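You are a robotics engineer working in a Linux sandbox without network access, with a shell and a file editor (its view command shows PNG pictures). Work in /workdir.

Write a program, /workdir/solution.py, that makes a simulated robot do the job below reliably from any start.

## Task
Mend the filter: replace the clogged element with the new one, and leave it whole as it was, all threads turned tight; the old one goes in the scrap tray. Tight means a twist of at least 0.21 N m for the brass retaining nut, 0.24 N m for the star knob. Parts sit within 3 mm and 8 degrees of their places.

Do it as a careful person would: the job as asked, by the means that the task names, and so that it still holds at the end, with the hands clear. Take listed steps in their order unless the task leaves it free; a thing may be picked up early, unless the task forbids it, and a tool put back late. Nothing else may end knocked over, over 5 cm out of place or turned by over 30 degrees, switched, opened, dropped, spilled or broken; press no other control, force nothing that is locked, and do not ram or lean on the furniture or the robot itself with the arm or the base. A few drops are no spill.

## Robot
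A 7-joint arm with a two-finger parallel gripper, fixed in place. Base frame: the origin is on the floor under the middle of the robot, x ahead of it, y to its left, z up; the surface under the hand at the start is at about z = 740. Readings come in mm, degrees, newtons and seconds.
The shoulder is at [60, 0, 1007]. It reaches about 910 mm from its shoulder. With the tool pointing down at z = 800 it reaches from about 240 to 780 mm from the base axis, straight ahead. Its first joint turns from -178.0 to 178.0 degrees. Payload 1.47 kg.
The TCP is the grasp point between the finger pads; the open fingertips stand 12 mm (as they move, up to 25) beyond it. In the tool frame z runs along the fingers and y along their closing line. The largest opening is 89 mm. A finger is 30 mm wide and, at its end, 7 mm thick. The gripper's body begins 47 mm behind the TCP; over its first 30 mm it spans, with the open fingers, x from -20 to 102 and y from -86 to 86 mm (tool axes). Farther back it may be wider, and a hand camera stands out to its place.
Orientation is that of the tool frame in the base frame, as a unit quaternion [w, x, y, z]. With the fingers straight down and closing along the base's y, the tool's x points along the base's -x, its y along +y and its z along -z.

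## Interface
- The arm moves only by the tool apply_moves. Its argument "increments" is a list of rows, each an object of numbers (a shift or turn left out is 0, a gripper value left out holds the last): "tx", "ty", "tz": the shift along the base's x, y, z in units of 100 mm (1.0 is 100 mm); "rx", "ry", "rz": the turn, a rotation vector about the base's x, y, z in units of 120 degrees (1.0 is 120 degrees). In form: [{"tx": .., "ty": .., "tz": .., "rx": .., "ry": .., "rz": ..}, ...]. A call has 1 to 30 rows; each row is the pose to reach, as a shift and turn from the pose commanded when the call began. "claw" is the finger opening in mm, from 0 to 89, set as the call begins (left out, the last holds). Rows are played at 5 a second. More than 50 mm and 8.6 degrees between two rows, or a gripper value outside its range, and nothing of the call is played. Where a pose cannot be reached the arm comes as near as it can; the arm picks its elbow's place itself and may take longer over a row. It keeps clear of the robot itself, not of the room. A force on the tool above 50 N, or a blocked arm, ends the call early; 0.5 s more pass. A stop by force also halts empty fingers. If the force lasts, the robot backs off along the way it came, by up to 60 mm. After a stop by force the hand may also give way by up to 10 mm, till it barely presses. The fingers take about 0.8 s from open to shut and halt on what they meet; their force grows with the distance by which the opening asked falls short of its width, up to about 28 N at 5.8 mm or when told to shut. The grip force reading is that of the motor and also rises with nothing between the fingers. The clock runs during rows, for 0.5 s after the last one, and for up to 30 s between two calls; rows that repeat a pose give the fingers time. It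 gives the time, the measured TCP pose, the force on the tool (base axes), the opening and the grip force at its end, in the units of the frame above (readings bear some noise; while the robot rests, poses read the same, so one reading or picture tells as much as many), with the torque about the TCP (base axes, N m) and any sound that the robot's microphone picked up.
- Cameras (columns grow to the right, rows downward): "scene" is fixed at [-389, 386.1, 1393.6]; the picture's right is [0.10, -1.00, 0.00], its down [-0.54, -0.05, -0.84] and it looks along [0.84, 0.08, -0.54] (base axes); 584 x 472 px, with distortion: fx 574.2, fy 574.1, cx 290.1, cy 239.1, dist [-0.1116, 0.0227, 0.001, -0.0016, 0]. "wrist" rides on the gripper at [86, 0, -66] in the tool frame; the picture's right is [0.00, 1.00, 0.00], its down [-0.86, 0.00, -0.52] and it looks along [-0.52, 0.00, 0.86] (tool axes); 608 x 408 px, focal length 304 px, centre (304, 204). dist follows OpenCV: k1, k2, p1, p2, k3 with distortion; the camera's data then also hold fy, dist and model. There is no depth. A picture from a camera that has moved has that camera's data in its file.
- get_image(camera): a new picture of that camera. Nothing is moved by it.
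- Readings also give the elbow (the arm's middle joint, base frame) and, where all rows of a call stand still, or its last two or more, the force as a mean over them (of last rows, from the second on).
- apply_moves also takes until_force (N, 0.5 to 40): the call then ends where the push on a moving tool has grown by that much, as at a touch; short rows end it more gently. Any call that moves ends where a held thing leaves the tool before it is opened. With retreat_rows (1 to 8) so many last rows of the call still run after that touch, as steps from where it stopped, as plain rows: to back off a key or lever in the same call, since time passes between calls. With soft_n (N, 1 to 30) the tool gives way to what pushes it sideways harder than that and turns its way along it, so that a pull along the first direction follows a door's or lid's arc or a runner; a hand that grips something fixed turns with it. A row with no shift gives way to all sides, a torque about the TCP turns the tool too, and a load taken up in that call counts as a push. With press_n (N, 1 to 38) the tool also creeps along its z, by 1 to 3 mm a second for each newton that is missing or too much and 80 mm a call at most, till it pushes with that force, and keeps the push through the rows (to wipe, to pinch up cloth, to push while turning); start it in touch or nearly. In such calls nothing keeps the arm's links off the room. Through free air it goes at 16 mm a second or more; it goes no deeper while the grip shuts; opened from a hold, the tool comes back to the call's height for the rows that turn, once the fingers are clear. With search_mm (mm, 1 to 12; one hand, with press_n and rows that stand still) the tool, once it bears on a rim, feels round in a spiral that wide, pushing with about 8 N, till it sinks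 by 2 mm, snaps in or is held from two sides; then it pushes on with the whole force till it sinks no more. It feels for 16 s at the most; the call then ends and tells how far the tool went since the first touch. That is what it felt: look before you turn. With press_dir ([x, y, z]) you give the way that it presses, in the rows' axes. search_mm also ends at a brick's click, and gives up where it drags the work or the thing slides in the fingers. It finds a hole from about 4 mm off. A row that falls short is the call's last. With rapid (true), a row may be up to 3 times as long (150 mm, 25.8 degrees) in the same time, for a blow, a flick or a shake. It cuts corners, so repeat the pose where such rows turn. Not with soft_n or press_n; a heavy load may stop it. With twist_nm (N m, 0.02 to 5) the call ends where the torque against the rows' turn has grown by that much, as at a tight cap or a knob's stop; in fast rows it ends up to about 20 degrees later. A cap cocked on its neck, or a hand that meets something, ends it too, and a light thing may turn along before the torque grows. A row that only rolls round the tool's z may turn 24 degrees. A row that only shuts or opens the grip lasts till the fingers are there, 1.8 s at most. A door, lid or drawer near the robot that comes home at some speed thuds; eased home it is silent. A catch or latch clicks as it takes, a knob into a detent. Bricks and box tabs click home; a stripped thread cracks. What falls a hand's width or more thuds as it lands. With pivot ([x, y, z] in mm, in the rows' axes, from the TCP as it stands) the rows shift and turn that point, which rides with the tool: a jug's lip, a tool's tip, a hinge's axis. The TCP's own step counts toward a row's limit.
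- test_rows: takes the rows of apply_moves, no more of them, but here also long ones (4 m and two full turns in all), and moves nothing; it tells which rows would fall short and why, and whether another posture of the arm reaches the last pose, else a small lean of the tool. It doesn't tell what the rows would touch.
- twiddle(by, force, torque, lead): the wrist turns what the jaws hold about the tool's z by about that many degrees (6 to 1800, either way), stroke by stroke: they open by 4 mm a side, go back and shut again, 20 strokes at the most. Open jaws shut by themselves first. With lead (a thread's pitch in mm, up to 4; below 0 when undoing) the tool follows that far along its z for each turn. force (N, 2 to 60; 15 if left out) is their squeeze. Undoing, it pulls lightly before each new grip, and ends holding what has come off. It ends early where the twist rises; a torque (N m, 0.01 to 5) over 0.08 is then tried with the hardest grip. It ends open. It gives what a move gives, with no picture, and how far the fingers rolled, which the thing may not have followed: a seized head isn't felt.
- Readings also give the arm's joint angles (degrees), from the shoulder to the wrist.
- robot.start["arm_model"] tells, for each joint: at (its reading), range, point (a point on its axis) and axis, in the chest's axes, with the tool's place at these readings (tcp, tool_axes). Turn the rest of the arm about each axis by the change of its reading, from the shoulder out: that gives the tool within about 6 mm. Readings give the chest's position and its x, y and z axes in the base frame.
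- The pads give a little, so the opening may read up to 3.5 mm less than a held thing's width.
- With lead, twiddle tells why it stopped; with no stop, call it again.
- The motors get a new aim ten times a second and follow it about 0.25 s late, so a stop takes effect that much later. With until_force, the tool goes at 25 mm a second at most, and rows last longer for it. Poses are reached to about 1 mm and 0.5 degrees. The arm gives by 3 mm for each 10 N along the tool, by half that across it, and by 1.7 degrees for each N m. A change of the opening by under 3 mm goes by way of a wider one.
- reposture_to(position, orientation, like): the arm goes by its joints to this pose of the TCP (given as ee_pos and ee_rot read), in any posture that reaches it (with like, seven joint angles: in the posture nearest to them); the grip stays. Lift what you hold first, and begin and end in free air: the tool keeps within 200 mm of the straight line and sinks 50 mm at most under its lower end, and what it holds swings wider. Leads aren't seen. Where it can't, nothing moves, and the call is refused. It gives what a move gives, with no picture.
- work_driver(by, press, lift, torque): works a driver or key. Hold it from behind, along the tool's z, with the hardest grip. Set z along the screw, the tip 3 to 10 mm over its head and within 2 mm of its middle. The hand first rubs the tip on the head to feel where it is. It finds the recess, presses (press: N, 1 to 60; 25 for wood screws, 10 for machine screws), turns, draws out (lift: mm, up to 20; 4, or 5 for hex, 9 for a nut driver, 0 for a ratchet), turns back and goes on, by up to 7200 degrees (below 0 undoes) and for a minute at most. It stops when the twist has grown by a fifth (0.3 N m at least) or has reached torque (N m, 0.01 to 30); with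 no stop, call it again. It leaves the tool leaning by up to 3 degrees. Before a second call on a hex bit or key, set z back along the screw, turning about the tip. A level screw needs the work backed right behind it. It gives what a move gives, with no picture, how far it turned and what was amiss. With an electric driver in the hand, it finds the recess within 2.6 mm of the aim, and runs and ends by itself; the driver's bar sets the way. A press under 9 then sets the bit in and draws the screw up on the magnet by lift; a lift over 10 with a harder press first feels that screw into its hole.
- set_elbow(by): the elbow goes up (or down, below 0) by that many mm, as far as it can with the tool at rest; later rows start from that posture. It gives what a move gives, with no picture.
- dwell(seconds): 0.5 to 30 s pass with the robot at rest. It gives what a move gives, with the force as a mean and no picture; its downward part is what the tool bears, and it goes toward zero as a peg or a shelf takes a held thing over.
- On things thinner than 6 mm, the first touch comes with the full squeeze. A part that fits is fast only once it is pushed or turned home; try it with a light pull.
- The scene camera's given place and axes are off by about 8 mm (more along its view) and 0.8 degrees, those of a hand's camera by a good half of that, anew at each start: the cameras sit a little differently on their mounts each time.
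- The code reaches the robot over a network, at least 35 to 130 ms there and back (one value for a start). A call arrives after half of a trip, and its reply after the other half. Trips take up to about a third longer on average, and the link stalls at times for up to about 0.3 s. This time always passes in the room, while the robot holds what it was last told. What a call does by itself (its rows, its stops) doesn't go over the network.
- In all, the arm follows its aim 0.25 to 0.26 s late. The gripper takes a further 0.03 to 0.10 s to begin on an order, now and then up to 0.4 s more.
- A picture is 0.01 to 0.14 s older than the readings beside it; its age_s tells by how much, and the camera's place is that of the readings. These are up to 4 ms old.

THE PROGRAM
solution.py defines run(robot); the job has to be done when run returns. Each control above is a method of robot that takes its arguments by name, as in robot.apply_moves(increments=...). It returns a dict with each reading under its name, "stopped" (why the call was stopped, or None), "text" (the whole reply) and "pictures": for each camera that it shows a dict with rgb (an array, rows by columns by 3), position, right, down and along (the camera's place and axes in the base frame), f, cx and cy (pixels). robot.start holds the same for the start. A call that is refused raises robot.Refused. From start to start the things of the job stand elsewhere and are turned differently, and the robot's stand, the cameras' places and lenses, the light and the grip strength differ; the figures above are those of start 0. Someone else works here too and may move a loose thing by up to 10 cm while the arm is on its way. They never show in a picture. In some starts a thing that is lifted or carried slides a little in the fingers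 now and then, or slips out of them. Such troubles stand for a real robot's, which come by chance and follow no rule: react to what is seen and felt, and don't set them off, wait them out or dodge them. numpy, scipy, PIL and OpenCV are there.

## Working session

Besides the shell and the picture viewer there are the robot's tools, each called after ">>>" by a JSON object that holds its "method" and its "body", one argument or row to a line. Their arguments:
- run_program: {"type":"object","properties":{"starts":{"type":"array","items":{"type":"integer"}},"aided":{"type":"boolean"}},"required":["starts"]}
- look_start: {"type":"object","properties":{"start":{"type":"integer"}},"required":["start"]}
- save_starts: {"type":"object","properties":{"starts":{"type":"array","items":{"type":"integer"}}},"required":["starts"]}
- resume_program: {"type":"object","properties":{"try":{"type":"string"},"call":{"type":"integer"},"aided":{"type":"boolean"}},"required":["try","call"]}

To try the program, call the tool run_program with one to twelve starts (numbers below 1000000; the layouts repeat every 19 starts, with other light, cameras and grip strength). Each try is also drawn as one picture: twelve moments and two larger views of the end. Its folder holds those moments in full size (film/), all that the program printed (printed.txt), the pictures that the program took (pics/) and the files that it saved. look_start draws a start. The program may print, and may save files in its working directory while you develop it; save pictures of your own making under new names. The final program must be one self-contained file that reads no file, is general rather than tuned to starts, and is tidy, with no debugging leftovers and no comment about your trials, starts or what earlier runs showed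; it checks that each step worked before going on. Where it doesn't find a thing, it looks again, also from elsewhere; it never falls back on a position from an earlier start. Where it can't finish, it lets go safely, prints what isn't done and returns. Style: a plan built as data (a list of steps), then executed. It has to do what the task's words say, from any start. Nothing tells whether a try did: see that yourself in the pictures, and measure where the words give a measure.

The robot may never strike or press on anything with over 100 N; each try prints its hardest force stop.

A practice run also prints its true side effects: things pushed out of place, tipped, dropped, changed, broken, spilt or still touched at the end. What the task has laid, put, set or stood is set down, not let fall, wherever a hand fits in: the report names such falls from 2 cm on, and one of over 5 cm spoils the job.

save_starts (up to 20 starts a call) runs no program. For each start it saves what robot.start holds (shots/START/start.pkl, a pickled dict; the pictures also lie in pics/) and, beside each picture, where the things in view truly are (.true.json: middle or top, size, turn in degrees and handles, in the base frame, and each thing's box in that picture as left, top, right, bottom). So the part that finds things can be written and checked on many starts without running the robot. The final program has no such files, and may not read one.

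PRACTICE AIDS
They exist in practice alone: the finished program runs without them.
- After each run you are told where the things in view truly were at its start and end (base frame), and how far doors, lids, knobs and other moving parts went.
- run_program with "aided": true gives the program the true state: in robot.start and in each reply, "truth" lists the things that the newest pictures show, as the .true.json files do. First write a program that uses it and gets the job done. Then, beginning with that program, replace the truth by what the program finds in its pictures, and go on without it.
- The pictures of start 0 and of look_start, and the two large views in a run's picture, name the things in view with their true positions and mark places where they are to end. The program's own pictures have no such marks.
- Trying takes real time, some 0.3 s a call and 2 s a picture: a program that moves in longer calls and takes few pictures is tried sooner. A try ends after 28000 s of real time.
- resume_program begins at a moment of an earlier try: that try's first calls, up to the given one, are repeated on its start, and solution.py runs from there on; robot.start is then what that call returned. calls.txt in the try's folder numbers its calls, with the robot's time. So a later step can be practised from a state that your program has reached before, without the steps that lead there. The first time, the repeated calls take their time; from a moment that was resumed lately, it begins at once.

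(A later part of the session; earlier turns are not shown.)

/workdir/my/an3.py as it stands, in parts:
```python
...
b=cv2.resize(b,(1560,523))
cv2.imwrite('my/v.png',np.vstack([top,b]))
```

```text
truly, at the end (base frame, mm): element middle [245.0, 780.0, 786.0], turned -178.0 degrees; filter cover middle [276.0, 559.0, 835.0], turned -45.0 degrees; star knob middle [276.0, 559.0, 891.0], turned -45.0 degrees; knurled collet nut middle [124.0, 945.0, 752.0], turned 135.0 degrees; knurled collet nut middle [78.0, 898.0, 752.0], turned 135.0 degrees; filter head middle [276.0, 559.0, 829.0], turned -45.0 degrees; filter kit board middle [290.0, 573.0, 749.0], turned -45.0 degrees; knurled collet nut middle [171.0, 991.0, 752.0], turned 135.0 degrees; filter leaflet middle [517.0, 805.0, 873.0], turned -42.0 degrees; white banded end mill middle [42.0, 960.0, 781.0], turned -45.0 degrees; yellow banded spot drill middle [76.0, 994.0, 781.0], turned -45.0 degrees; knurled collet nut middle [218.0, 1038.0, 752.0], turned 135.0 degrees; red banded ball mill middle [110.0, 1028.0, 781.0], turned -45.0 degrees; scrap tray middle [481.0, 488.0, 773.0], turned -45.0 degrees
 arm is stretched; short by 249.0 mm and 0.0 degrees; no clear posture reaches the last pose from here)', 'would fall short': 'row 2 (row 2: the arm is stretched; short by 249.0 mm and 0.0 degrees; no clear posture reaches the last pose from here)', 'truth': [{'name': 'element', 'centre': [245.0, 780.0, 786.0], 'size': [40.0, 40.0, 56.0], 'yaw': -178.0, 'tilt': 0, 'foot_top_z': [758.0, 814.0]}, {'name': 'filter cover', 'centre': [276.0, 559.0, 835.0], 'size': [58.0, 58.0, 90.0], 'yaw': -45.0, 'tilt': 0, 'foot_top_z': [790.0, 880.0]}, {'name': 'star knob', 'centre': [276.0, 559.0, 891.0], 'size': [36.0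, 34.0, 23.0], 'yaw': -45.0, 'tilt': 0, 'foot_top_z': [880.0, 903.0]}, {'name': 'scrap tray', 'top': [481.0, 488.0, 762.0], 'size': [110.0, 110.0], 'yaw': -45.0}, {'name': 'knurled collet nut', 'centre': [124.0, 945.0, 752.0], 'size': [34.0, 34.0, 24.0], 'yaw': 135.0, 'tilt': 0, 'foot_top_z': [740.0, 764.0]}, {'name': 'knurled collet nut', 'centre': [78.0, 898.0, 752.0], 'size': [34.0, 34.0, 24.0], 'yaw': 135.0, 'tilt': 0, 'foot_top_z': [740.0, 764.0]}, {'name': 'filter head', 'centre': [276.0, 559.0, 829.0], 'size': [150.0, 110.0, 142.0], 'yaw': -45.0, 'tilt': 0, 'foot_top_z': [758.0, 900.0]}, {'name': 'filter kit board', 'centre': [290.0, 573.0, 749.0], 'size': [540.0, 300.0, 18.0], 'yaw': -45.0, 'tilt': 0, 'foot_top_z': [740.0, 758.0]}, {'name': 'knurled collet nut', 'centre': [171.0, 991.0, 752.0], 'size': [34.0, 34.0, 24.0], 'yaw': 135.0, 'tilt': 0, 'foot_top_z': [740.0, 764.0]}, {'name': 'filter leaflet', 'centre': [517.0, 805.0, 873.0], 'size': [420.0, 193.0, 265.0], 'yaw': -42.0, 'tilt': 0, 'foot_top_z': [740.0, 1005.0]}, {'name': 'white banded end mill', 'centre': [42.0, 960.0, 781.0], 'size': [10.0, 10.0, 75.0], 'yaw': -45.0, 'tilt': 0, 'foot_top_z': [744.0, 819.0]}, {'name': 'yellow banded spot drill', 'centre': [76.0, 994.0, 781.0], 'size': [6.0, 6.0, 75.0], 'yaw': -45.0, 'tilt': 0, 'foot_top_z': [744.0, 819.0]}, {'name': 'knurled collet nut', 'centre': [218.0, 1038.0, 752.0], 'size': [34.0, 34.0, 24.0], 'yaw': 135.0, 'tilt': 0, 'foot_top_z': [740.0, 764.0]}, {'name': 'red banded ball mill', 'centre': [110.0, 1028.0, 781.0], 'size': [8.0, 8.0, 75.0], 'yaw': -45.0, 'tilt': 0, 'foot_top_z': [744.0, 819.0]}, {'name': 'scrap tray', 'centre': [481.0, 488.0, 773.0], 'size': [120.0, 120.0, 30.0], 'yaw': -45.0, 'tilt': 0, 'foot_top_z': [758.0, 788.0]}], 'pictures': {}}
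LEAF (array([ -4., 344.,  38.]), 3.0, [420.0, 193.0, 265.0]) EL [-178.  134.  -49.] 802

start 8: the program ran to its end; ended at 29 s after 17 calls; force stops 0; side effects: none; picture: runs/012_start8/film.png
truly, at the start (base frame, mm): element middle [148.0, 589.0, 786.0], turned 123.0 degrees; filter cover middle [240.0, 523.0, 835.0], turned -45.0 degrees; star knob middle [240.0, 523.0, 891.0], turned -45.0 degrees; scrap tray top [445.0, 453.0, 762.0], turned -45.0 degrees; scrap tray middle [445.0, 453.0, 773.0], turned -45.0 degrees
truly, at the end (base frame, mm): element middle [148.0, 589.0, 786.0], turned 123.0 degrees; filter cover middle [240.0, 523.0, 835.0], turned -45.0 degrees; star knob middle [240.0, 523.0, 891.0], turned -45.0 degrees; filter head middle [240.0, 523.0, 829.0], turned -45.0 degrees; filter kit board middle [255.0, 537.0, 749.0], turned -45.0 degrees; knurled collet nut middle [42.0, 863.0, 752.0], turned 135.0 degrees; filter leaflet middle [391.0, 835.0, 873.0], turned -57.0 degrees; scrap tray middle [445.0, 453.0, 773.0], turned -45.0 degrees; knurled collet nut middle [89.0, 909.0, 752.0], turned 135.0 degrees; white banded end mill middle [7.0, 925.0, 781.0], turned -45.0 degrees; knurled collet nut middle [136.0, 956.0, 752.0], turned 135.0 degrees; yellow banded spot drill middle [41.0, 959.0, 781.0], turned -45.0 degrees; red banded ball mill middle [75.0, 993.0, 781.0], turned -45.0 degrees; yellow collet middle [-30.0, 962.0, 760.0], turned -45.0 degrees; knurled collet nut middle [182.0, 1003.0, 752.0], turned 135.0 degrees
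e arm is stretched; short by 177.0 mm and 0.0 degrees; no clear posture reaches the last pose from here)', 'truth': [{'name': 'element', 'centre': [148.0, 589.0, 786.0], 'size': [40.0, 40.0, 56.0], 'yaw': 123.0, 'tilt': 0, 'foot_top_z': [758.0, 814.0]}, {'name': 'filter cover', 'centre': [240.0, 523.0, 835.0], 'size': [58.0, 58.0, 90.0], 'yaw': -45.0, 'tilt': 0, 'foot_top_z': [790.0, 880.0]}, {'name': 'star knob', 'centre': [240.0, 523.0, 891.0], 'size': [36.0, 34.0, 23.0], 'yaw': -45.0, 'tilt': 0, 'foot_top_z': [880.0, 903.0]}, {'name': 'scrap tray', 'top': [445.0, 453.0, 762.0], 'size': [110.0, 110.0], 'yaw': -45.0}, {'name': 'filter head', 'centre': [240.0, 523.0, 829.0], 'size': [150.0, 110.0, 142.0], 'yaw': -45.0, 'tilt': 0, 'foot_top_z': [758.0, 900.0]}, {'name': 'filter kit board', 'centre': [255.0, 537.0, 749.0], 'size': [540.0, 300.0, 18.0], 'yaw': -45.0, 'tilt': 0, 'foot_top_z': [740.0, 758.0]}, {'name': 'knurled collet nut', 'centre': [42.0, 863.0, 752.0], 'size': [34.0, 34.0, 24.0], 'yaw': 135.0, 'tilt': 0, 'foot_top_z': [740.0, 764.0]}, {'name': 'filter leaflet', 'centre': [391.0, 835.0, 873.0], 'size': [420.0, 193.0, 265.0], 'yaw': -57.0, 'tilt': 0, 'foot_top_z': [740.0, 1005.0]}, {'name': 'scrap tray', 'centre': [445.0, 453.0, 773.0], 'size': [120.0, 120.0, 30.0], 'yaw': -45.0, 'tilt': 0, 'foot_top_z': [758.0, 788.0]}, {'name': 'knurled collet nut', 'centre': [89.0, 909.0, 752.0], 'size': [34.0, 34.0, 24.0], 'yaw': 135.0, 'tilt': 0, 'foot_top_z': [740.0, 764.0]}, {'name': 'white banded end mill', 'centre': [7.0, 925.0, 781.0], 'size': [10.0, 10.0, 75.0], 'yaw': -45.0, 'tilt': 0, 'foot_top_z': [744.0, 819.0]}, {'name': 'knurled collet nut', 'centre': [136.0, 956.0, 752.0], 'size': [34.0, 34.0, 24.0], 'yaw': 135.0, 'tilt': 0, 'foot_top_z': [740.0, 764.0]}, {'name':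 'yellow banded spot drill', 'centre': [41.0, 959.0, 781.0], 'size': [6.0, 6.0, 75.0], 'yaw': -45.0, 'tilt': 0, 'foot_top_z': [744.0, 819.0]}, {'name': 'red banded ball mill', 'centre': [75.0, 993.0, 781.0], 'size': [8.0, 8.0, 75.0], 'yaw': -45.0, 'tilt': 0, 'foot_top_z': [744.0, 819.0]}, {'name': 'yellow collet', 'centre': [-30.0, 962.0, 760.0], 'size': [19.0, 19.0, 32.0], 'yaw': -45.0, 'tilt': 0, 'foot_top_z': [744.0, 776.0]}, {'name': 'knurled collet nut', 'centre': [182.0, 1003.0, 752.0], 'size': [34.0, 34.0, 24.0], 'yaw': 135.0, 'tilt': 0, 'foot_top_z': [740.0, 764.0]}], 'pictures': {}}
LEAF (array([-114.,  327.,   38.]), -12.0, [420.0, 193.0, 265.0]) EL [-112.  -18.  -49.] 596

start 9: the program ran to its end; ended at 29 s after 17 calls; force stops 0; side effects: none; picture: runs/012_start9/film.png
truly, at the start (base frame, mm): element middle [253.0, 735.0, 786.0], turned -61.0 degrees; filter cover middle [276.0, 488.0, 835.0], turned -45.0 degrees; star knob middle [276.0, 488.0, 891.0], turned -45.0 degrees; scrap tray top [481.0, 417.0, 762.0], turned -45.0 degrees; scrap tray middle [481.0, 417.0, 773.0], turned -45.0 degrees
truly, at the end (base frame, mm): element middle [253.0, 735.0, 786.0], turned -61.0 degrees; filter cover middle [276.0, 488.0, 835.0], turned -45.0 degrees; star knob middle [276.0, 488.0, 891.0], turned -45.0 degrees; scrap tray top [481.0, 417.0, 762.0], turned -45.0 degrees; knurled collet nut middle [124.0, 874.0, 752.0], turned 135.0 degrees; knurled collet nut middle [78.0, 827.0, 752.0], turned 135.0 degrees; knurled collet nut middle [171.0, 921.0, 752.0], turned 135.0 degrees; knurled collet nut middle [218.0, 967.0, 752.0], turned 135.0 degrees; filter head middle [276.0, 488.0, 829.0], turned -45.0 degrees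; filter kit board middle [290.0, 502.0, 749.0], turned -45.0 degrees; yellow banded spot drill middle [76.0, 923.0, 781.0], turned -45.0 degrees; white banded end mill middle [42.0, 890.0, 781.0], turned -45.0 degrees; red banded ball mill middle [110.0, 957.0, 781.0], turned -45.0 degrees; green banded chamfer mill middle [144.0, 991.0, 781.0], turned -45.0 degrees; red collet middle [74.0, 994.0, 760.0], turned -45.0 degrees; filter leaflet middle [608.0, 704.0, 873.0], turned -43.0 degrees
is stretched; short by 208.0 mm and 0.0 degrees; no clear posture reaches the last pose from here)', 'truth': [{'name': 'element', 'centre': [253.0, 735.0, 786.0], 'size': [40.0, 40.0, 56.0], 'yaw': -61.0, 'tilt': 0, 'foot_top_z': [758.0, 814.0]}, {'name': 'filter cover', 'centre': [276.0, 488.0, 835.0], 'size': [58.0, 58.0, 90.0], 'yaw': -45.0, 'tilt': 0, 'foot_top_z': [790.0, 880.0]}, {'name': 'star knob', 'centre': [276.0, 488.0, 891.0], 'size': [36.0, 34.0, 23.0], 'yaw': -45.0, 'tilt': 0, 'foot_top_z': [880.0, 903.0]}, {'name': 'scrap tray', 'top': [481.0, 417.0, 762.0], 'size': [110.0, 110.0], 'yaw': -45.0}, {'name': 'knurled collet nut', 'centre': [124.0, 874.0, 752.0], 'size': [34.0, 34.0, 24.0], 'yaw': 135.0, 'tilt': 0, 'foot_top_z': [740.0, 764.0]}, {'name': 'knurled collet nut', 'centre': [78.0, 827.0, 752.0], 'size': [34.0, 34.0, 24.0], 'yaw': 135.0, 'tilt': 0, 'foot_top_z': [740.0, 764.0]}, {'name': 'knurled collet nut', 'centre': [171.0, 921.0, 752.0], 'size': [34.0, 34.0, 24.0], 'yaw': 135.0, 'tilt': 0, 'foot_top_z': [740.0, 764.0]}, {'name': 'knurled collet nut', 'centre': [218.0, 967.0, 752.0], 'size': [34.0, 34.0, 24.0], 'yaw': 135.0, 'tilt': 0, 'foot_top_z': [740.0, 764.0]}, {'name': 'filter head', 'centre': [276.0, 488.0, 829.0], 'size': [150.0, 110.0, 142.0], 'yaw':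 -45.0, 'tilt': 0, 'foot_top_z': [758.0, 900.0]}, {'name': 'filter kit board', 'centre': [290.0, 502.0, 749.0], 'size': [540.0, 300.0, 18.0], 'yaw': -45.0, 'tilt': 0, 'foot_top_z': [740.0, 758.0]}, {'name': 'yellow banded spot drill', 'centre': [76.0, 923.0, 781.0], 'size': [6.0, 6.0, 75.0], 'yaw': -45.0, 'tilt': 0, 'foot_top_z': [744.0, 819.0]}, {'name': 'white banded end mill', 'centre': [42.0, 890.0, 781.0], 'size': [10.0, 10.0, 75.0], 'yaw': -45.0, 'tilt': 0, 'foot_top_z': [744.0, 819.0]}, {'name': 'red banded ball mill', 'centre': [110.0, 957.0, 781.0], 'size': [8.0, 8.0, 75.0], 'yaw': -45.0, 'tilt': 0, 'foot_top_z': [744.0, 819.0]}, {'name': 'green banded chamfer mill', 'centre': [144.0, 991.0, 781.0], 'size': [12.0, 12.0, 75.0], 'yaw': -45.0, 'tilt': 0, 'foot_top_z': [744.0, 819.0]}, {'name': 'red collet', 'centre': [74.0, 994.0, 760.0], 'size': [19.0, 19.0, 32.0], 'yaw': -45.0, 'tilt': 0, 'foot_top_z': [744.0, 776.0]}, {'name': 'filter leaflet', 'centre': [608.0, 704.0, 873.0], 'size': [420.0, 193.0, 265.0], 'yaw': -43.0, 'tilt': 0, 'foot_top_z': [740.0, 1005.0]}], 'pictures': {}}
LEAF (array([ 82., 387.,  38.]), 2.0, [420.0, 193.0, 265.0]) EL [-191.  158.  -49.] 760

start 10: the program ran to its end; ended at 28 s after 17 calls; force stops 0; side effects: none; picture: runs/012_start10/film.png
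truly, at the start (base frame, mm): element middle [217.0, 804.0, 759.0], turned 131.0 degrees; filter cover middle [170.0, 523.0, 835.0], turned -45.0 degrees; star knob middle [170.0, 523.0, 891.0], turned -45.0 degrees; scrap tray top [375.0, 453.0, 762.0], turned -45.0 degrees
truly, at the end (base frame, mm): element middle [217.0, 804.0, 759.0], turned 131.0 degrees; filter cover middle [170.0, 523.0, 835.0], turned -45.0 degrees; star knob middle [170.0, 523.0, 891.0], turned -45.0 degrees; filter leaflet middle [439.0, 795.0, 873.0], turned -60.0 degrees; knurled collet nut middle [65.0, 956.0, 752.0], turned 135.0 degrees; knurled collet nut middle [112.0, 1003.0, 752.0], turned 135.0 degrees; knurled collet nut middle [18.0, 909.0, 752.0], turned 135.0 degrees; filter kit board middle [184.0, 537.0, 749.0], turned -45.0 degrees; green banded chamfer mill middle [38.0, 1027.0, 781.0], turned -45.0 degrees; filter head middle [170.0, 523.0, 829.0], turned -45.0 degrees; scrap tray middle [375.0, 453.0, 773.0], turned -45.0 degrees
-90 None
c3 15.1 [ 0.5 -0.6 -0.2] [79.4, 37.9, -2.2, 64.6, 1.2, 95.4, -1.0] 0 None
c4 19.1 [-0.5  0.2 -0.4] [90.2, 13.9, -13.2, 104.6, 3.5, 61.8, 87.6] 90 None
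c5 21.3 [-0.5  0.4 -0.5] [100.3, 18.9, -17.9, 88.1, -5.1, 79.0, 116.1] 113 None
e0 25.9 [0.1 0.1 0.2] [75.8, 43.3, 5.3, 63.3, -5.2, 42.9, 2.5] 0 None
e1 28.1 [0.3 0.1 1.2] [77.4, 57.9, 2.6, 59.6, -3.8, 27.6, 2.0] 0 None
{'stopped': None, 'text': 'would fall short: row 2 (row 2: the arm is stretched; short by 267.0 mm and 0.0 degrees; no clear posture reaches the last pose from here)', 'would fall short': 'row 2 (row 2: the arm is stretched; short by 267.0 mm and 0.0 degrees; no clear posture reaches the last pose from here)', 'truth': [{'name': 'element', 'centre': [217.0, 804.0, 759.0], 'size': [40.0, 40.0, 56.0], 'yaw': 131.0, 'tilt': 90, 'foot_top_z': [735.0, 784.0]}, {'name': 'filter cover', 'centre': [170.0, 523.0, 835.0], 'size': [58.0, 58.0, 90.0], 'yaw': -45.0, 'tilt': 0, 'foot_top_z': [790.0, 880.0]}, {'name': 'star knob', 'centre': [170.0, 523.0, 891.0], 'size': [36.0, 34.0, 23.0], 'yaw': -45.0, 'tilt': 0, 'foot_top_z': [880.0, 903.0]}, {'name': 'scrap tray', 'top': [375.0, 453.0, 762.0], 'size': [110.0, 110.0], 'yaw': -45.0}, {'name': 'filter leaflet', 'centre': [439.0, 795.0, 873.0], 'size': [420.0, 193.0, 265.0], 'yaw': -60.0, 'tilt': 0, 'foot_top_z': [740.0, 1005.0]}, {'name': 'knurled collet nut', 'centre': [65.0, 956.0, 752.0], 'size': [34.0, 34.0, 24.0], 'yaw': 135.0, 'tilt': 0, 'foot_top_z': [740.0, 764.0]}, {'name': 'knurled collet nut', 'centre': [112.0, 1003.0, 752.0], 'size': [34.0, 34.0, 24.0], 'yaw': 135.0, 'tilt': 0, 'foot_top_z': [740.0, 764.0]}, {'name': 'knurled collet nut', 'centre': [18.0, 909.0, 752.0], 'size': [34.0, 34.0, 24.0], 'yaw': 135.0, 'tilt': 0, 'foot_top_z': [740.0, 764.0]}, {'name': 'filter kit board', 'centre': [184.0, 537.0, 749.0], 'size': [540.0, 300.0, 18.0], 'yaw': -45.0, 'tilt': 0, 'foot_top_z': [740.0, 758.0]}, {'name':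 'green banded chamfer mill', 'centre': [38.0, 1027.0, 781.0], 'size': [12.0, 12.0, 75.0], 'yaw': -45.0, 'tilt': 0, 'foot_top_z': [744.0, 819.0]}, {'name': 'filter head', 'centre': [170.0, 523.0, 829.0], 'size': [150.0, 110.0, 142.0], 'yaw': -45.0, 'tilt': 0, 'foot_top_z': [758.0, 900.0]}, {'name': 'scrap tray', 'centre': [375.0, 453.0, 773.0], 'size': [120.0, 120.0, 30.0], 'yaw': -45.0, 'tilt': 0, 'foot_top_z': [758.0, 788.0]}], 'pictures': {}}
LEAF (array([ -2., 383.,  38.]), -15.0, [420.0, 193.0, 265.0]) EL [-165.  232.  -76.] 819

start 14: the program ran to its end; ended at 29 s after 17 calls; force stops 0; side effects: none; picture: runs/012_start14/film.png
truly, at the start (base frame, mm): element middle [243.0, 724.0, 786.0], turned -123.0 degrees; filter cover middle [205.0, 559.0, 835.0], turned -45.0 degrees; star knob middle [205.0, 559.0, 891.0], turned -45.0 degrees; scrap tray top [410.0, 488.0, 762.0], turned -45.0 degrees; filter head middle [205.0, 559.0, 829.0], turned -45.0 degrees; scrap tray middle [410.0, 488.0, 773.0], turned -45.0 degrees; filter kit board middle [219.0, 573.0, 749.0], turned -45.0 degrees
truly, at the end (base frame, mm): element middle [243.0, 724.0, 786.0], turned -123.0 degrees; filter cover middle [205.0, 559.0, 835.0], turned -45.0 degrees; star knob middle [205.0, 559.0, 891.0], turned -45.0 degrees; filter leaflet middle [435.0, 784.0, 873.0], turned -47.0 degrees; filter head middle [205.0, 559.0, 829.0], turned -45.0 degrees; filter kit board middle [219.0, 573.0, 749.0], turned -45.0 degrees; knurled collet nut middle [54.0, 945.0, 752.0], turned 135.0 degrees; knurled collet nut middle [7.0, 898.0, 752.0], turned 135.0 degrees; knurled collet nut middle [100.0, 991.0, 752.0], turned 135.0 degrees; knurled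 collet nut middle [147.0, 1038.0, 752.0], turned 135.0 degrees; yellow banded spot drill middle [6.0, 994.0, 781.0], turned -45.0 degrees; white banded end mill middle [-28.0, 960.0, 781.0], turned -45.0 degrees; red banded ball mill middle [40.0, 1028.0, 781.0], turned -45.0 degrees; knurled collet nut middle [194.0, 1085.0, 752.0], turned 135.0 degrees; green banded chamfer mill middle [74.0, 1062.0, 781.0], turned -45.0 degrees; blue banded twist drill middle [107.0, 1096.0, 781.0], turned -45.0 degrees
 arm is stretched; short by 194.0 mm and 0.0 degrees; no clear posture reaches the last pose from here)', 'truth': [{'name': 'element', 'centre': [243.0, 724.0, 786.0], 'size': [40.0, 40.0, 56.0], 'yaw': -123.0, 'tilt': 0, 'foot_top_z': [758.0, 814.0]}, {'name': 'filter cover', 'centre': [205.0, 559.0, 835.0], 'size': [58.0, 58.0, 90.0], 'yaw': -45.0, 'tilt': 0, 'foot_top_z': [790.0, 880.0]}, {'name': 'star knob', 'centre': [205.0, 559.0, 891.0], 'size': [36.0, 34.0, 23.0], 'yaw': -45.0, 'tilt': 0, 'foot_top_z': [880.0, 903.0]}, {'name': 'scrap tray', 'top': [410.0, 488.0, 762.0], 'size': [110.0, 110.0], 'yaw': -45.0}, {'name': 'filter leaflet', 'centre': [435.0, 784.0, 873.0], 'size': [420.0, 193.0, 265.0], 'yaw': -47.0, 'tilt': 0, 'foot_top_z': [740.0, 1005.0]}, {'name': 'filter head', 'centre': [205.0, 559.0, 829.0], 'size': [150.0, 110.0, 142.0], 'yaw': -45.0, 'tilt': 0, 'foot_top_z': [758.0, 900.0]}, {'name': 'filter kit board', 'centre': [219.0, 573.0, 749.0], 'size': [540.0, 300.0, 18.0], 'yaw': -45.0, 'tilt': 0, 'foot_top_z': [740.0, 758.0]}, {'name': 'scrap tray', 'centre': [410.0, 488.0, 773.0], 'size': [120.0, 120.0, 30.0], 'yaw': -45.0, 'tilt': 0, 'foot_top_z': [758.0, 788.0]}, {'name': 'knurled collet nut', 'centre': [54.0, 945.0, 752.0], 'size': [34.0, 34.0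, 24.0], 'yaw': 135.0, 'tilt': 0, 'foot_top_z': [740.0, 764.0]}, {'name': 'knurled collet nut', 'centre': [7.0, 898.0, 752.0], 'size': [34.0, 34.0, 24.0], 'yaw': 135.0, 'tilt': 0, 'foot_top_z': [740.0, 764.0]}, {'name': 'knurled collet nut', 'centre': [100.0, 991.0, 752.0], 'size': [34.0, 34.0, 24.0], 'yaw': 135.0, 'tilt': 0, 'foot_top_z': [740.0, 764.0]}, {'name': 'knurled collet nut', 'centre': [147.0, 1038.0, 752.0], 'size': [34.0, 34.0, 24.0], 'yaw': 135.0, 'tilt': 0, 'foot_top_z': [740.0, 764.0]}, {'name': 'yellow banded spot drill', 'centre': [6.0, 994.0, 781.0], 'size': [6.0, 6.0, 75.0], 'yaw': -45.0, 'tilt': 0, 'foot_top_z': [744.0, 819.0]}, {'name': 'white banded end mill', 'centre': [-28.0, 960.0, 781.0], 'size': [10.0, 10.0, 75.0], 'yaw': -45.0, 'tilt': 0, 'foot_top_z': [744.0, 819.0]}, {'name': 'red banded ball mill', 'centre': [40.0, 1028.0, 781.0], 'size': [8.0, 8.0, 75.0], 'yaw': -45.0, 'tilt': 0, 'foot_top_z': [744.0, 819.0]}, {'name': 'knurled collet nut', 'centre': [194.0, 1085.0, 752.0], 'size': [34.0, 34.0, 24.0], 'yaw': 135.0, 'tilt': 0, 'foot_top_z': [740.0, 764.0]}], 'pictures': {}}
LEAF (array([  4., 322.,  38.]), -2.0, [420.0, 193.0, 265.0]) EL [-90. 144. -49.] 747

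start 16: the program ran to its end; ended at 30 s after 17 calls; force stops 0; side effects: none; picture: runs/012_start16/film.png
truly, at the start (base frame, mm): element middle [589.0, 228.0, 786.0], turned 95.0 degrees; filter cover middle [440.0, 150.0, 835.0], turned -90.0 degrees; star knob middle [440.0, 150.0, 891.0], turned -90.0 degrees; scrap tray top [535.0, -45.0, 762.0], turned -90.0 degrees; filter head middle [440.0, 150.0, 829.0], turned -90.0 degrees; filter kit board middle [460.0, 150.0, 749.0], turned -90.0 degrees; scrap tray middle [535.0, -45.0, 773.0], turned -90.0 degrees
truly, at the end (base frame, mm): element middle [589.0, 228.0, 786.0], turned 95.0 degrees; filter cover middle [440.0, 150.0, 835.0], turned -90.0 degrees; star knob middle [440.0, 150.0, 891.0], turned -90.0 degrees; scrap tray top [535.0, -45.0, 762.0], turned -90.0 degrees; filter head middle [440.0, 150.0, 829.0], turned -90.0 degrees; filter kit board middle [460.0, 150.0, 749.0], turned -90.0 degrees; filter leaflet middle [798.0, 111.0, 873.0], turned -77.0 degrees; scrap tray middle [535.0, -45.0, 773.0], turned -90.0 degrees; knurled collet nut middle [606.0, 530.0, 752.0], turned 90.0 degrees; knurled collet nut middle [540.0, 530.0, 752.0], turned 90.0 degrees; knurled collet nut middle [672.0, 530.0, 752.0], turned 90.0 degrees; knurled collet nut middle [738.0, 530.0, 752.0], turned 90.0 degrees; yellow banded spot drill middle [607.0, 599.0, 781.0], turned -90.0 degrees; white banded end mill middle [559.0, 599.0, 781.0], turned -90.0 degrees; red banded ball mill middle [655.0, 599.0, 781.0], turned -90.0 degrees; knurled collet nut middle [804.0, 530.0, 752.0], turned 90.0 degrees
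1 is at the shoulder); short by 183.0 mm and 0.0 degrees; no clear posture reaches the last pose from here)', 'truth': [{'name': 'element', 'centre': [589.0, 228.0, 786.0], 'size': [40.0, 40.0, 56.0], 'yaw': 95.0, 'tilt': 0, 'foot_top_z': [758.0, 814.0]}, {'name': 'filter cover', 'centre': [440.0, 150.0, 835.0], 'size': [58.0, 58.0, 90.0], 'yaw': -90.0, 'tilt': 0, 'foot_top_z': [790.0, 880.0]}, {'name': 'star knob', 'centre': [440.0, 150.0, 891.0], 'size': [36.0, 34.0, 23.0], 'yaw': -90.0, 'tilt': 0, 'foot_top_z': [880.0, 903.0]}, {'name': 'scrap tray', 'top': [535.0, -45.0, 762.0], 'size': [110.0, 110.0], 'yaw': -90.0}, {'name': 'filter head', 'centre': [440.0, 150.0, 829.0], 'size': [150.0, 110.0, 142.0], 'yaw': -90.0, 'tilt': 0, 'foot_top_z': [758.0, 900.0]}, {'name': 'filter kit board', 'centre': [460.0, 150.0, 749.0], 'size': [540.0, 300.0, 18.0], 'yaw': -90.0, 'tilt': 0, 'foot_top_z': [740.0, 758.0]}, {'name': 'filter leaflet', 'centre': [798.0, 111.0, 873.0], 'size': [420.0, 193.0, 265.0], 'yaw': -77.0, 'tilt': 0, 'foot_top_z': [740.0, 1005.0]}, {'name': 'scrap tray', 'centre': [535.0, -45.0, 773.0], 'size': [120.0, 120.0, 30.0], 'yaw': -90.0, 'tilt': 0, 'foot_top_z': [758.0, 788.0]}, {'name': 'knurled collet nut', 'centre': [606.0, 530.0, 752.0], 'size': [34.0, 34.0, 24.0], 'yaw': 90.0, 'tilt': 0, 'foot_top_z': [740.0, 764.0]}, {'name': 'knurled collet nut', 'centre': [540.0, 530.0, 752.0], 'size': [34.0, 34.0, 24.0], 'yaw': 90.0, 'tilt': 0, 'foot_top_z': [740.0, 764.0]}, {'name': 'knurled collet nut', 'centre': [672.0, 530.0, 752.0], 'size': [34.0, 34.0, 24.0], 'yaw': 90.0, 'tilt': 0, 'foot_top_z': [740.0, 764.0]}, {'name': 'knurled collet nut', 'centre': [738.0, 530.0, 752.0], 'size': [34.0, 34.0, 24.0], 'yaw': 90.0, 'tilt': 0, 'foot_top_z': [740.0, 764.0]}, {'name':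 'yellow banded spot drill', 'centre': [607.0, 599.0, 781.0], 'size': [6.0, 6.0, 75.0], 'yaw': -90.0, 'tilt': 0, 'foot_top_z': [744.0, 819.0]}, {'name': 'white banded end mill', 'centre': [559.0, 599.0, 781.0], 'size': [10.0, 10.0, 75.0], 'yaw': -90.0, 'tilt': 0, 'foot_top_z': [744.0, 819.0]}, {'name': 'red banded ball mill', 'centre': [655.0, 599.0, 781.0], 'size': [8.0, 8.0, 75.0], 'yaw': -90.0, 'tilt': 0, 'foot_top_z': [744.0, 819.0]}, {'name': 'knurled collet nut', 'centre': [804.0, 530.0, 752.0], 'size': [34.0, 34.0, 24.0], 'yaw': 90.0, 'tilt': 0, 'foot_top_z': [740.0, 764.0]}], 'pictures': {}}
LEAF (array([ 39., 358.,  38.]), 13.0, [420.0, 193.0, 265.0]) EL [-78. 149. -49.] 576

start 18: the program ran to its end; ended at 29 s after 17 calls; force stops 0; side effects: none; picture: runs/012_start18/film.png
truly, at the start (base frame, mm): element middle [329.0, 671.0, 786.0], turned -132.0 degrees; filter cover middle [311.0, 523.0, 835.0], turned -45.0 degrees; star knob middle [311.0, 523.0, 891.0], turned -45.0 degrees; scrap tray top [516.0, 453.0, 762.0], turned -45.0 degrees
truly, at the end (base frame, mm): element middle [329.0, 671.0, 786.0], turned -132.0 degrees; filter cover middle [311.0, 523.0, 835.0], turned -45.0 degrees; star knob middle [311.0, 523.0, 891.0], turned -45.0 degrees; scrap tray top [516.0, 453.0, 762.0], turned -45.0 degrees; filter head middle [311.0, 523.0, 829.0], turned -45.0 degrees; filter kit board middle [325.0, 537.0, 749.0], turned -45.0 degrees; filter leaflet middle [613.0, 684.0, 873.0], turned -41.0 degrees; scrap tray middle [516.0, 453.0, 773.0], turned -45.0 degrees; knurled collet nut middle [113.0, 863.0, 752.0], turned 135.0 degrees; knurled collet nut middle [160.0, 909.0, 752.0], turned 135.0 degrees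; knurled collet nut middle [206.0, 956.0, 752.0], turned 135.0 degrees; knurled collet nut middle [253.0, 1003.0, 752.0], turned 135.0 degrees; red banded ball mill middle [146.0, 993.0, 781.0], turned -45.0 degrees; green banded chamfer mill middle [180.0, 1027.0, 781.0], turned -45.0 degrees; knurled collet nut middle [300.0, 1049.0, 752.0], turned 135.0 degrees; blue banded twist drill middle [214.0, 1061.0, 781.0], turned -45.0 degrees
retched; short by 170.0 mm and 0.0 degrees; no clear posture reaches the last pose from here)', 'truth': [{'name': 'element', 'centre': [329.0, 671.0, 786.0], 'size': [40.0, 40.0, 56.0], 'yaw': -132.0, 'tilt': 0, 'foot_top_z': [758.0, 814.0]}, {'name': 'filter cover', 'centre': [311.0, 523.0, 835.0], 'size': [58.0, 58.0, 90.0], 'yaw': -45.0, 'tilt': 0, 'foot_top_z': [790.0, 880.0]}, {'name': 'star knob', 'centre': [311.0, 523.0, 891.0], 'size': [36.0, 34.0, 23.0], 'yaw': -45.0, 'tilt': 0, 'foot_top_z': [880.0, 903.0]}, {'name': 'scrap tray', 'top': [516.0, 453.0, 762.0], 'size': [110.0, 110.0], 'yaw': -45.0}, {'name': 'filter head', 'centre': [311.0, 523.0, 829.0], 'size': [150.0, 110.0, 142.0], 'yaw': -45.0, 'tilt': 0, 'foot_top_z': [758.0, 900.0]}, {'name': 'filter kit board', 'centre': [325.0, 537.0, 749.0], 'size': [540.0, 300.0, 18.0], 'yaw': -45.0, 'tilt': 0, 'foot_top_z': [740.0, 758.0]}, {'name': 'filter leaflet', 'centre': [613.0, 684.0, 873.0], 'size': [420.0, 193.0, 265.0], 'yaw': -41.0, 'tilt': 0, 'foot_top_z': [740.0, 1005.0]}, {'name': 'scrap tray', 'centre': [516.0, 453.0, 773.0], 'size': [120.0, 120.0, 30.0], 'yaw': -45.0, 'tilt': 0, 'foot_top_z': [758.0, 788.0]}, {'name': 'knurled collet nut', 'centre': [113.0, 863.0, 752.0], 'size': [34.0, 34.0, 24.0], 'yaw': 135.0, 'tilt': 0, 'foot_top_z': [740.0, 764.0]}, {'name':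 'knurled collet nut', 'centre': [160.0, 909.0, 752.0], 'size': [34.0, 34.0, 24.0], 'yaw': 135.0, 'tilt': 0, 'foot_top_z': [740.0, 764.0]}, {'name': 'knurled collet nut', 'centre': [206.0, 956.0, 752.0], 'size': [34.0, 34.0, 24.0], 'yaw': 135.0, 'tilt': 0, 'foot_top_z': [740.0, 764.0]}, {'name': 'knurled collet nut', 'centre': [253.0, 1003.0, 752.0], 'size': [34.0, 34.0, 24.0], 'yaw': 135.0, 'tilt': 0, 'foot_top_z': [740.0, 764.0]}, {'name': 'white banded end mill', 'centre': [78.0, 925.0, 781.0], 'size': [10.0, 10.0, 75.0], 'yaw': -45.0, 'tilt': 0, 'foot_top_z': [744.0, 819.0]}, {'name': 'yellow banded spot drill', 'centre': [112.0, 959.0, 781.0], 'size': [6.0, 6.0, 75.0], 'yaw': -45.0, 'tilt': 0, 'foot_top_z': [744.0, 819.0]}, {'name': 'red banded ball mill', 'centre': [146.0, 993.0, 781.0], 'size': [8.0, 8.0, 75.0], 'yaw': -45.0, 'tilt': 0, 'foot_top_z': [744.0, 819.0]}, {'name': 'green banded chamfer mill', 'centre': [180.0, 1027.0, 781.0], 'size': [12.0, 12.0, 75.0], 'yaw': -45.0, 'tilt': 0, 'foot_top_z': [744.0, 819.0]}], 'pictures': {}}
LEAF (array([100., 327.,  38.]), 4.0, [420.0, 193.0, 265.0]) EL [-92. 117. -49.] 723
```

```bash
cd /workdir; grep -H LEAF runs/0*/printed.txt | cut -c6-
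```

```text
012_start1/printed.txt:LEAF (array([ 75., 374.,  38.]), -10.0, [420.0, 193.0, 265.0]) EL [-239.   62.  -49.] 623
012_start10/printed.txt:LEAF (array([ -2., 383.,  38.]), -15.0, [420.0, 193.0, 265.0]) EL [-165.  232.  -76.] 819
012_start14/printed.txt:LEAF (array([  4., 322.,  38.]), -2.0, [420.0, 193.0, 265.0]) EL [-90. 144. -49.] 747
012_start16/printed.txt:LEAF (array([ 39., 358.,  38.]), 13.0, [420.0, 193.0, 265.0]) EL [-78. 149. -49.] 576
012_start18/printed.txt:LEAF (array([100., 327.,  38.]), 4.0, [420.0, 193.0, 265.0]) EL [-92. 117. -49.] 723
012_start2/printed.txt:LEAF (array([-21., 375.,  38.]), 3.0, [420.0, 193.0, 265.0]) EL [-206.  231.  -75.] 741
012_start3/printed.txt:LEAF (array([ 97., 346.,  38.]), 12.0, [420.0, 193.0, 265.0]) EL [-186.  191.  -67.] 639
012_start4/printed.txt:LEAF (array([-109.,  328.,   38.]), 8.0, [420.0, 193.0, 265.0]) EL [-48.  97. -49.] 499
012_start5/printed.txt:LEAF (array([ -3., 300.,  38.]), 2.0, [420.0, 193.0, 265.0]) EL [-164.   35.  -49.] 492
012_start7/printed.txt:LEAF (array([ -4., 344.,  38.]), 3.0, [420.0, 193.0, 265.0]) EL [-178.  134.  -49.] 802
012_start8/printed.txt:LEAF (array([-114.,  327.,   38.]), -12.0, [420.0, 193.0, 265.0]) EL [-112.  -18.  -49.] 596
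012_start9/printed.txt:LEAF (array([ 82., 387.,  38.]), 2.0, [420.0, 193.0, 265.0]) EL [-191.  158.  -49.] 760
```

```bash
cd /workdir; for s in 3 4; do head -8 runs/012_start$s/printed.txt | cut -c1-110; done; cat > my/show2.py <<'E'
import sys,pickle,cv2,numpy as np,glob
fs=[f for g in sys.argv[1].split(',') for f in sorted(glob.glob(g))]; cols=int(sys.argv[2]); sc=float(sys.argv[3])
L=[]
for f in fs:
    im=pickle.load(open(f,'rb'))['rgb'][:,:,::-1].copy() if f.endswith('pkl') else cv2.imread(f)
    if im.shape[:2]!=(408,608): im=cv2.resize(im,(505,408)); im=np.pad(im,((0,0),(0,103),(0,0)))
    im=cv2.resize(im,None,fx=sc,fy=sc,interpolation=cv2.INTER_CUBIC if sc>=1 else cv2.INTER_AREA)
    cv2.putText(im,f.replace('runs/','').replace('pics/','')[:-4],(5,16),0,.5,(0,0,255),2); L.append(im)
while len(L)%cols: L.append(np.zeros_like(L[0]))
cv2.imwrite('my/v.png',np.vstack([np.hstack(L[i:i+cols]) for i in range(0,len(L),cols)]))
E
python3 my/show2.py 'runs/012_start[2478]/c0.pkl,runs/012_start1[0468]/e0.pkl,runs/012_start[2359]/e1.pkl' 4 .7
```

```text
c0 7.4 [-0.2 -0.  -0.3] [13.5, -37.8, 0.9, 143.5, 1.1, 49.5, -0.9] 0 None
c1 12.1 [-0.3 -0.   0.5] [36.4, -10.9, -29.1, 121.1, 5.6, 73.8, -118.7] -114 None
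c2 14.4 [ 0.3 -0.1  0. ] [35.0, -13.6, -19.3, 135.0, -5.2, 57.9, -85.9] -90 None
c3 18.4 [-0.5  0.2  0.3] [30.6, 7.9, -16.7, 108.7, 1.9, 81.9, -1.6] 0 None
c4 22.5 [ 0.2 -0.3  0.1] [32.1, -13.4, -16.5, 135.1, -4.5, 57.9, 93.7] 90 None
c5 24.8 [ 0.2 -0.6  0.2] [32.1, -9.2, -7.1, 120.8, -11.9, 74.8, 124.2] 114 None
e0 29.9 [-0.3  0.3 -0.4] [34.3, 5.3, -7.7, 118.3, 1.0, 25.4, -0.5] 0 None
e1 32.4 [-0.1 -0.8  0.8] [32.8, 38.0, -8.8, 78.4, 6.1, 64.1, -3.3] 0 None
c0 6.7 [-0.1  0.1  0.7] [38.1, -40.2, -18.6, 142.7, -18.6, 52.0, 14.5] 0 None
c1 11.5 [ 0.4 -0.2  0.3] [81.6, -27.2, -65.8, 120.4, -13.7, 75.5, -101.4] -114 None
c2 13.9 [-0.6 -0.3 -0.2] [72.0, -22.2, -53.1, 134.6, -20.2, 60.9, -73.5] -90 None
c3 18.1 [-0.  -0.2 -0.6] [68.0, 13.1, -57.6, 108.9, 9.3, 82.1, -8.4] 0 None
c4 22.3 [ 0.4  0.2 -0.8] [65.3, -19.2, -47.3, 134.8, -16.5, 59.4, 103.5] 90 None
c5 24.7 [-0.3 -0.5 -0.2] [63.9, -11.5, -36.5, 120.5, -17.2, 76.4, 128.8] 114 None
e0 29.5 [ 0.2 -0.4 -0.4] [74.3, -37.4, -51.7, 140.3, -50.0, 41.0, 35.7] 0 None
e1 32.0 [ 0.   0.3 -0.2] [132.7, -27.0, -108.3, 115.6, -30.5, 59.0, 21.9] 0 None
```

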